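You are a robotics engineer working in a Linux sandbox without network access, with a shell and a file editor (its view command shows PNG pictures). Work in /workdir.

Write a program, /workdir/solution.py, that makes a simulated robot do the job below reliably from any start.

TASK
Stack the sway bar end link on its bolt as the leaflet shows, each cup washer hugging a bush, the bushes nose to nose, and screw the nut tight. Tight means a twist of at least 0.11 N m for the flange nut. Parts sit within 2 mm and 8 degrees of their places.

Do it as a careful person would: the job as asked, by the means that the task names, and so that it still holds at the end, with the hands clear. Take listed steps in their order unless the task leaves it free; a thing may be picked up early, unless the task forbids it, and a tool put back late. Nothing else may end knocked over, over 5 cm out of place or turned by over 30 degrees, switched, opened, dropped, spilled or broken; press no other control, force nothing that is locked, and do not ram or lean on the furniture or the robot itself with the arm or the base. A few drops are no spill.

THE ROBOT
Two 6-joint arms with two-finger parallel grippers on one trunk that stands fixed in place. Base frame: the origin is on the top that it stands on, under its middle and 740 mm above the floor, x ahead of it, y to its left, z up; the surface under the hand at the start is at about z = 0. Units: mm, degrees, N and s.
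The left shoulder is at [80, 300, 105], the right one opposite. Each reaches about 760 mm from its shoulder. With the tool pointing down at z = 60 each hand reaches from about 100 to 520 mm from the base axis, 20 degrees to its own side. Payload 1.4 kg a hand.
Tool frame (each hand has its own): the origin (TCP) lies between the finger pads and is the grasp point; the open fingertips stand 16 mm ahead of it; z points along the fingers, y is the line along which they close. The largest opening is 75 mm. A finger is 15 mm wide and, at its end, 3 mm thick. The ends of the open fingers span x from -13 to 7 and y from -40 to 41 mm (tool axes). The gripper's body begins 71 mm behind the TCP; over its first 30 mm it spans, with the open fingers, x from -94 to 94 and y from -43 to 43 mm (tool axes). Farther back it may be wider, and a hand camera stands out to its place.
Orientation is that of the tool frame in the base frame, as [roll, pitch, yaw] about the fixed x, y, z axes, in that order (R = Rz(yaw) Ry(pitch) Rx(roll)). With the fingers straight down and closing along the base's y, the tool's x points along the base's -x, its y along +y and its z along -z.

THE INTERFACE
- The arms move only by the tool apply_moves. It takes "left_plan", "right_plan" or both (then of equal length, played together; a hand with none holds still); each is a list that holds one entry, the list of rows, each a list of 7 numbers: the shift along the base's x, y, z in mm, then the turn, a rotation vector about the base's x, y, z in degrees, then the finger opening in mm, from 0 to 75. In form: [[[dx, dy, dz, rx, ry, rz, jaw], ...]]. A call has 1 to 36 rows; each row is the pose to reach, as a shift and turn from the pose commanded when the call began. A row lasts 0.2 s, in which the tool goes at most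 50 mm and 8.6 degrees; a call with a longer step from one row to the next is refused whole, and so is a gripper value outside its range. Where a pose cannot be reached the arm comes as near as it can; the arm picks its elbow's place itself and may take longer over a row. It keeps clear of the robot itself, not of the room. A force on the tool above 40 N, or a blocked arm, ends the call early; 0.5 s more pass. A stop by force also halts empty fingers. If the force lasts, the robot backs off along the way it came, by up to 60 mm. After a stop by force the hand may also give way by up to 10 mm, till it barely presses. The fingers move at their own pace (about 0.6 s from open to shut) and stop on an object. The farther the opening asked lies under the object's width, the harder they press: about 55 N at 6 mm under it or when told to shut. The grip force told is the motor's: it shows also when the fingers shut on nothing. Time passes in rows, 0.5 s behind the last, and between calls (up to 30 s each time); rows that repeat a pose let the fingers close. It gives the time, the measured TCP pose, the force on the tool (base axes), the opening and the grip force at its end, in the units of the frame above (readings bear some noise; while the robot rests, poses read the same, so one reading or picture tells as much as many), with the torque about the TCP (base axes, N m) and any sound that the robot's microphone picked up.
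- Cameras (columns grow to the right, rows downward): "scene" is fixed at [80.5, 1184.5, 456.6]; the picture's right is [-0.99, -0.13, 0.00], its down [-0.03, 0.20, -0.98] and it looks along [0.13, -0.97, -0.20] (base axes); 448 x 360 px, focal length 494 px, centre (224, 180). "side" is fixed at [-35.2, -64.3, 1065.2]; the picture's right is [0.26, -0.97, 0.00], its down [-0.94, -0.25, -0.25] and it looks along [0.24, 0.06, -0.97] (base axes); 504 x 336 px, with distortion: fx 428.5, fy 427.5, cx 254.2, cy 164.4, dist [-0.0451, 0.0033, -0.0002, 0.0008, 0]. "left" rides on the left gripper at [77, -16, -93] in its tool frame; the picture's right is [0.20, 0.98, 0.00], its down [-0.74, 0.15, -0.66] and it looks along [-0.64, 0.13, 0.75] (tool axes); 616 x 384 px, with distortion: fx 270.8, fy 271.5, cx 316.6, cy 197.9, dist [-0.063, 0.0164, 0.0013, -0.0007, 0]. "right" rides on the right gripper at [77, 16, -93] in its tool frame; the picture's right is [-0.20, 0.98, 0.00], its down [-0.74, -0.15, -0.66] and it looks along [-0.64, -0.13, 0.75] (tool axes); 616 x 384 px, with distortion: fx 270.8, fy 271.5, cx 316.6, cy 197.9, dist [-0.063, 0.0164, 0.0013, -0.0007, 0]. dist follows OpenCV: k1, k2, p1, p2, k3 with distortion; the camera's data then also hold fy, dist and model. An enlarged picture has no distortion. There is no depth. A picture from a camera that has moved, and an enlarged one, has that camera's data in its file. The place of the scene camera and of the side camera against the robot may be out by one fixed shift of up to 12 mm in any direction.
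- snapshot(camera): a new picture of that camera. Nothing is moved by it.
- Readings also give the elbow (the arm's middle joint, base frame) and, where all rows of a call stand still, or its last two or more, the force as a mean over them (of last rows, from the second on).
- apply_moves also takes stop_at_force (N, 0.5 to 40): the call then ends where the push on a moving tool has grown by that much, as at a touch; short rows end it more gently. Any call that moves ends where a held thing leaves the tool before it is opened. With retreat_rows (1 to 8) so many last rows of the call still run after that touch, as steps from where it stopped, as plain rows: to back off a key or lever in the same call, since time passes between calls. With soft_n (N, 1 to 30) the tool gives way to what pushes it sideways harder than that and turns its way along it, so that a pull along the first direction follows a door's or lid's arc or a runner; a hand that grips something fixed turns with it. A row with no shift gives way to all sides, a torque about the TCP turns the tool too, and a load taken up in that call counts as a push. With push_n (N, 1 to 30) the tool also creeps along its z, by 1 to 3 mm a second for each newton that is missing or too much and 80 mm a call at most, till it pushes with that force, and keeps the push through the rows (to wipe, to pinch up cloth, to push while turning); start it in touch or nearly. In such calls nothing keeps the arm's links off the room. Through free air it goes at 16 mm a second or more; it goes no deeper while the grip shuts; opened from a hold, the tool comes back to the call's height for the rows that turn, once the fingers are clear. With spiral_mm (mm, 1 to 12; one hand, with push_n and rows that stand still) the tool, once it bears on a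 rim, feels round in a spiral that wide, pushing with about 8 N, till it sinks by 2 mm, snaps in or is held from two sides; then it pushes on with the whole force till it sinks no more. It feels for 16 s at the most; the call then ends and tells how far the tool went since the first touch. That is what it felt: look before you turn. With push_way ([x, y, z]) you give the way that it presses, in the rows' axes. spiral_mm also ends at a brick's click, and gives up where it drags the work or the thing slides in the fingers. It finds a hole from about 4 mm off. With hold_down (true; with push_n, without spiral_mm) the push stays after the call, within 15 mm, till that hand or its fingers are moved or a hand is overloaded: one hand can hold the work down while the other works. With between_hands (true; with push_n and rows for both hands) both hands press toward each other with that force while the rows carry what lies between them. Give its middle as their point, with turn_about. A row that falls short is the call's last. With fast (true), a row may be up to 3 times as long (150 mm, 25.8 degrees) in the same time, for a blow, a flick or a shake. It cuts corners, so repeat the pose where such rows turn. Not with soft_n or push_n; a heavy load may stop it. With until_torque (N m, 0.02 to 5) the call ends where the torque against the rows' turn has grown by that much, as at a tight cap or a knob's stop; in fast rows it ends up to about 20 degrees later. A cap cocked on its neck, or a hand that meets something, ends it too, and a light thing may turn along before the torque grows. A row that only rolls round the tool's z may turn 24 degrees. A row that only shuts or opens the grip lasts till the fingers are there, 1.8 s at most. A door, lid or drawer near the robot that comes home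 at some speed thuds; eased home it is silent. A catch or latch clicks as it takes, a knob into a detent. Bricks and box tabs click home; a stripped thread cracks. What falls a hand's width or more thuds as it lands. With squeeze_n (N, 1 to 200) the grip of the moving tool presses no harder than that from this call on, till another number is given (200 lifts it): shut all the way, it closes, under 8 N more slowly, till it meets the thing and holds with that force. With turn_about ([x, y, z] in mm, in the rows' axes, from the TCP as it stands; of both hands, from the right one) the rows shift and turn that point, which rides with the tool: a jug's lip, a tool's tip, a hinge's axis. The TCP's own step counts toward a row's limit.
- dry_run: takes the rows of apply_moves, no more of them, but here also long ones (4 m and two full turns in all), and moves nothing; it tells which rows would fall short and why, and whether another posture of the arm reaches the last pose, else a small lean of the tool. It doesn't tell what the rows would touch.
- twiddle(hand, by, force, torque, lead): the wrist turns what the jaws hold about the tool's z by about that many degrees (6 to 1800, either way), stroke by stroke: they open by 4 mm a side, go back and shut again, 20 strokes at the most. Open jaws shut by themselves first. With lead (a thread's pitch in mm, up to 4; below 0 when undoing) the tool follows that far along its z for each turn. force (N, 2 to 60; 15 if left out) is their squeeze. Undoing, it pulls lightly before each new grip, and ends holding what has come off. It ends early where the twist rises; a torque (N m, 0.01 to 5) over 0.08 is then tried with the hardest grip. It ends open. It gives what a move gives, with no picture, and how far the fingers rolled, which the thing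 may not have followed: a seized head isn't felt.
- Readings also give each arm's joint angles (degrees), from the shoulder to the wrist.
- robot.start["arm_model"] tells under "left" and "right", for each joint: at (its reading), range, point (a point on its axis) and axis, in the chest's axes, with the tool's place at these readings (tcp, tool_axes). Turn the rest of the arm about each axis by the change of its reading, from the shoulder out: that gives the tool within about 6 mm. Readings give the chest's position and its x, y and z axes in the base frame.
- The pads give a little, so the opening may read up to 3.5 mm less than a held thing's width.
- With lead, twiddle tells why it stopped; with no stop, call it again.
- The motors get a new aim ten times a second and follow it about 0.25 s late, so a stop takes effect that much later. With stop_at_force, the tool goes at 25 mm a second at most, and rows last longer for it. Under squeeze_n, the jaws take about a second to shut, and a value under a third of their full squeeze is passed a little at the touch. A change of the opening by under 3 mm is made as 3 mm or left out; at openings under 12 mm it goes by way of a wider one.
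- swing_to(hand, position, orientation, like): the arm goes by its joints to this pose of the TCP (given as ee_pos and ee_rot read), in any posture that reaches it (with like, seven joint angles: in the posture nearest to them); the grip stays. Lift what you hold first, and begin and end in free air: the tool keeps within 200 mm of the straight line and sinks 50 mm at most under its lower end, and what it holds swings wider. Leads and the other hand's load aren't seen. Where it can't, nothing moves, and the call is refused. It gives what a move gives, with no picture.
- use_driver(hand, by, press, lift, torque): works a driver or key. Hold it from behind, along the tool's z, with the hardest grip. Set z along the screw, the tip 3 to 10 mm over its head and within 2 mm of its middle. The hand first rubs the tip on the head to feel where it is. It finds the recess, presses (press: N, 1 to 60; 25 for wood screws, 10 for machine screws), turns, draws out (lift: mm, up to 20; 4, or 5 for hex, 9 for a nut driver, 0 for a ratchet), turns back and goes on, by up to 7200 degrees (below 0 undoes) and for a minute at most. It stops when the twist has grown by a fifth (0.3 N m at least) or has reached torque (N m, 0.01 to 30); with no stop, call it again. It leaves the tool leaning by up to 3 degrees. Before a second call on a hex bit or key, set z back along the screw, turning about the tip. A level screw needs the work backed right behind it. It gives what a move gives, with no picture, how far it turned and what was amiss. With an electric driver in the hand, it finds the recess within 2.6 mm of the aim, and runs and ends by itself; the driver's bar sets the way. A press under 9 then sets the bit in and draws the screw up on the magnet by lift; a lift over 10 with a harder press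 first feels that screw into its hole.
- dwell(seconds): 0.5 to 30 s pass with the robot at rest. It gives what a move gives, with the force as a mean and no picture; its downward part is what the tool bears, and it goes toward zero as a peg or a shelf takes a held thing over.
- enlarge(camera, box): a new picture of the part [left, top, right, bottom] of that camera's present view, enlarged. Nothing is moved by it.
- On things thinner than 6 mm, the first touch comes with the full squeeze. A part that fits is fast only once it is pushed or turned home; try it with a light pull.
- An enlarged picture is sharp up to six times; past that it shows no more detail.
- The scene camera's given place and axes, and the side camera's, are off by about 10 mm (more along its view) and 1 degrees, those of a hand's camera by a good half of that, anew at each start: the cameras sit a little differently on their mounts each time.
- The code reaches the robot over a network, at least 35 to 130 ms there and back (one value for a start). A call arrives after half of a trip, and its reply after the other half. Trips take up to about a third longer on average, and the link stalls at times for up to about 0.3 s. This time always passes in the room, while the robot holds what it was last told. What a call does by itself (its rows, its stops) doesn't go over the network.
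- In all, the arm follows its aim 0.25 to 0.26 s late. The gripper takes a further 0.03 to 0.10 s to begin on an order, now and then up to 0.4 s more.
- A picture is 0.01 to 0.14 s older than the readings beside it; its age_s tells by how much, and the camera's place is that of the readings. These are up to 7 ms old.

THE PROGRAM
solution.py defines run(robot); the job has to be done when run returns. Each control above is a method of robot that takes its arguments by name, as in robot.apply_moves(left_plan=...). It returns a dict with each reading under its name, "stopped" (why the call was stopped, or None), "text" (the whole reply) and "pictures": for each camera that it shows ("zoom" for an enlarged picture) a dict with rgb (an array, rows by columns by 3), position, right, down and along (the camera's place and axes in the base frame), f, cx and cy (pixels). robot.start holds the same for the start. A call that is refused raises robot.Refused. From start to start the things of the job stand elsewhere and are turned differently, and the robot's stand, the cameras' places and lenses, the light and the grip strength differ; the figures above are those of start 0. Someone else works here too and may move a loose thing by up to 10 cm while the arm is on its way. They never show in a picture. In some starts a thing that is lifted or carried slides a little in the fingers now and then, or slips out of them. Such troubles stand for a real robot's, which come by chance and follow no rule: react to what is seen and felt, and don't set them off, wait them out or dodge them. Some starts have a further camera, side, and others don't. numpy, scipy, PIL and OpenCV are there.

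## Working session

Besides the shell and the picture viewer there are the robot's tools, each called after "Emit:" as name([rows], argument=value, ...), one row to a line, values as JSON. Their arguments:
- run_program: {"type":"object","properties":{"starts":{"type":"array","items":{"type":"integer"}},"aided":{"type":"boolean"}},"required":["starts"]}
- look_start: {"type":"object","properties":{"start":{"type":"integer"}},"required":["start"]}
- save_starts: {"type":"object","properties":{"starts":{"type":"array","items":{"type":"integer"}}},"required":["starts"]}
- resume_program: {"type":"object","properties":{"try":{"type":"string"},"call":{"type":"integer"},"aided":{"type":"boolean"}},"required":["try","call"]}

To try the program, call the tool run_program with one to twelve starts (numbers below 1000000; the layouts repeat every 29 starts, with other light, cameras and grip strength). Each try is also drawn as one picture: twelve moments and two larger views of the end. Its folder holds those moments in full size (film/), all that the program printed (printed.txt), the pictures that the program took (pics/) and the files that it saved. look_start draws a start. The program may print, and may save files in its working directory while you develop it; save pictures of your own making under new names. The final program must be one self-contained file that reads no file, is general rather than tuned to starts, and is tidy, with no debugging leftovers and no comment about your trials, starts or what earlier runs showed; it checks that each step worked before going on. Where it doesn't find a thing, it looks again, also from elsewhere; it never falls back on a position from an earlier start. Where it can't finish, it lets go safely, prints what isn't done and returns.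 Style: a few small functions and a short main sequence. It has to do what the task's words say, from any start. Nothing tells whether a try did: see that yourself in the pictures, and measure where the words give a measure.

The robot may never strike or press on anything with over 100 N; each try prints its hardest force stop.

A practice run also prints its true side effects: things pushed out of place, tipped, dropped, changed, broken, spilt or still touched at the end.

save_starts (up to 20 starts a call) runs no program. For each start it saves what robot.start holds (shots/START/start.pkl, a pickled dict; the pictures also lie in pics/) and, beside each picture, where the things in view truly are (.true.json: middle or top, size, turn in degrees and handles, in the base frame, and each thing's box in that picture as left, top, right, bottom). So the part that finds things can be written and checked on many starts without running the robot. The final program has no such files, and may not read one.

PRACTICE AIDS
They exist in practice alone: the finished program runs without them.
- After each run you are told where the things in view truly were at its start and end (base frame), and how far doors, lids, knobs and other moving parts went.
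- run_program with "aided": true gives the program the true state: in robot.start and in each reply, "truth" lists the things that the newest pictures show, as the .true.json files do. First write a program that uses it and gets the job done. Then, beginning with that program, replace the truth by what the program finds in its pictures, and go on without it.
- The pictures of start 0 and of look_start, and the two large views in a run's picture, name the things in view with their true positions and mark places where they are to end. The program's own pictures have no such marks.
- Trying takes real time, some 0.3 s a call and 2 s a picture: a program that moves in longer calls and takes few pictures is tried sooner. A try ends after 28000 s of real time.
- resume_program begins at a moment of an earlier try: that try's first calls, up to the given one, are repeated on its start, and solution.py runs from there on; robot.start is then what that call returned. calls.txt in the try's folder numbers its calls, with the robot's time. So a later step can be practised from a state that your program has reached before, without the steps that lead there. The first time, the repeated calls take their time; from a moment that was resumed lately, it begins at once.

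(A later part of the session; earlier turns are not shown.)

View /tmp/chk.png

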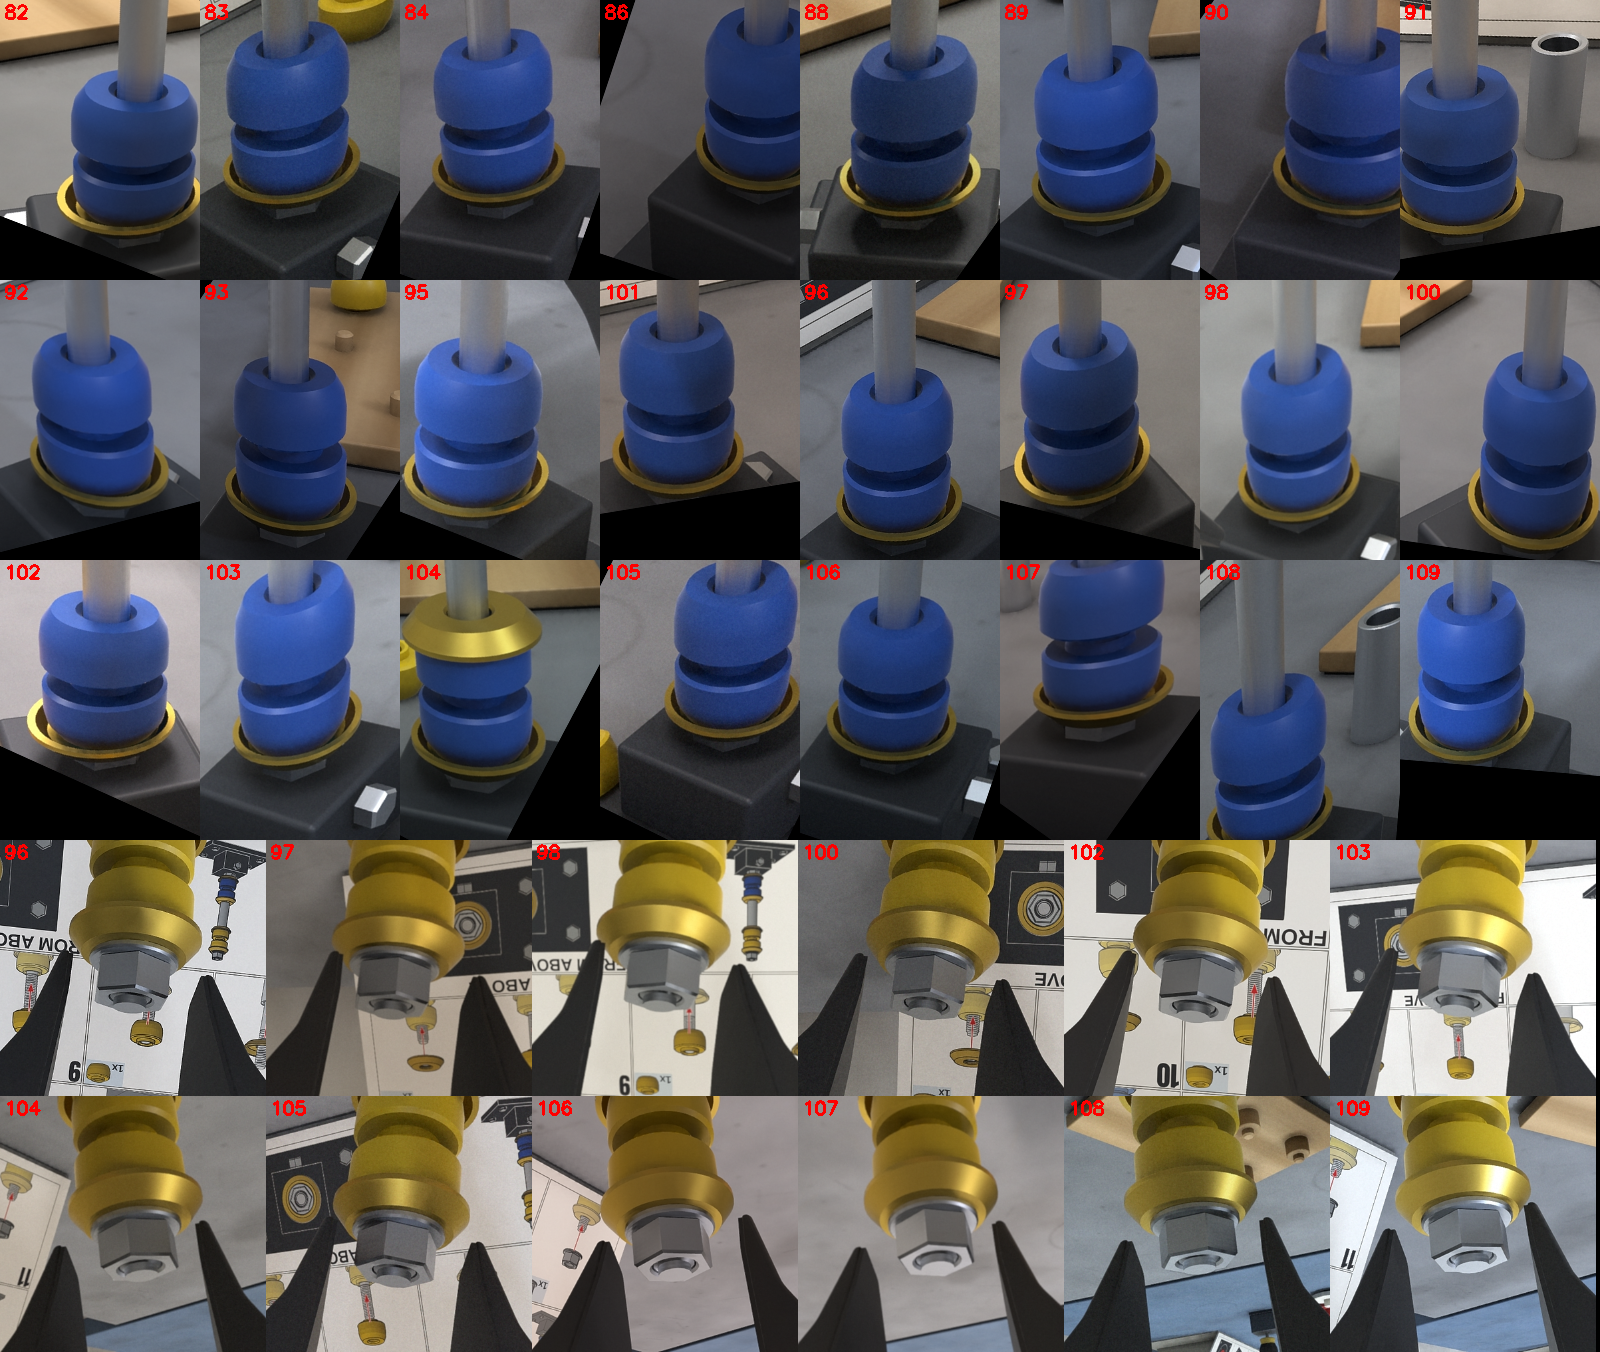

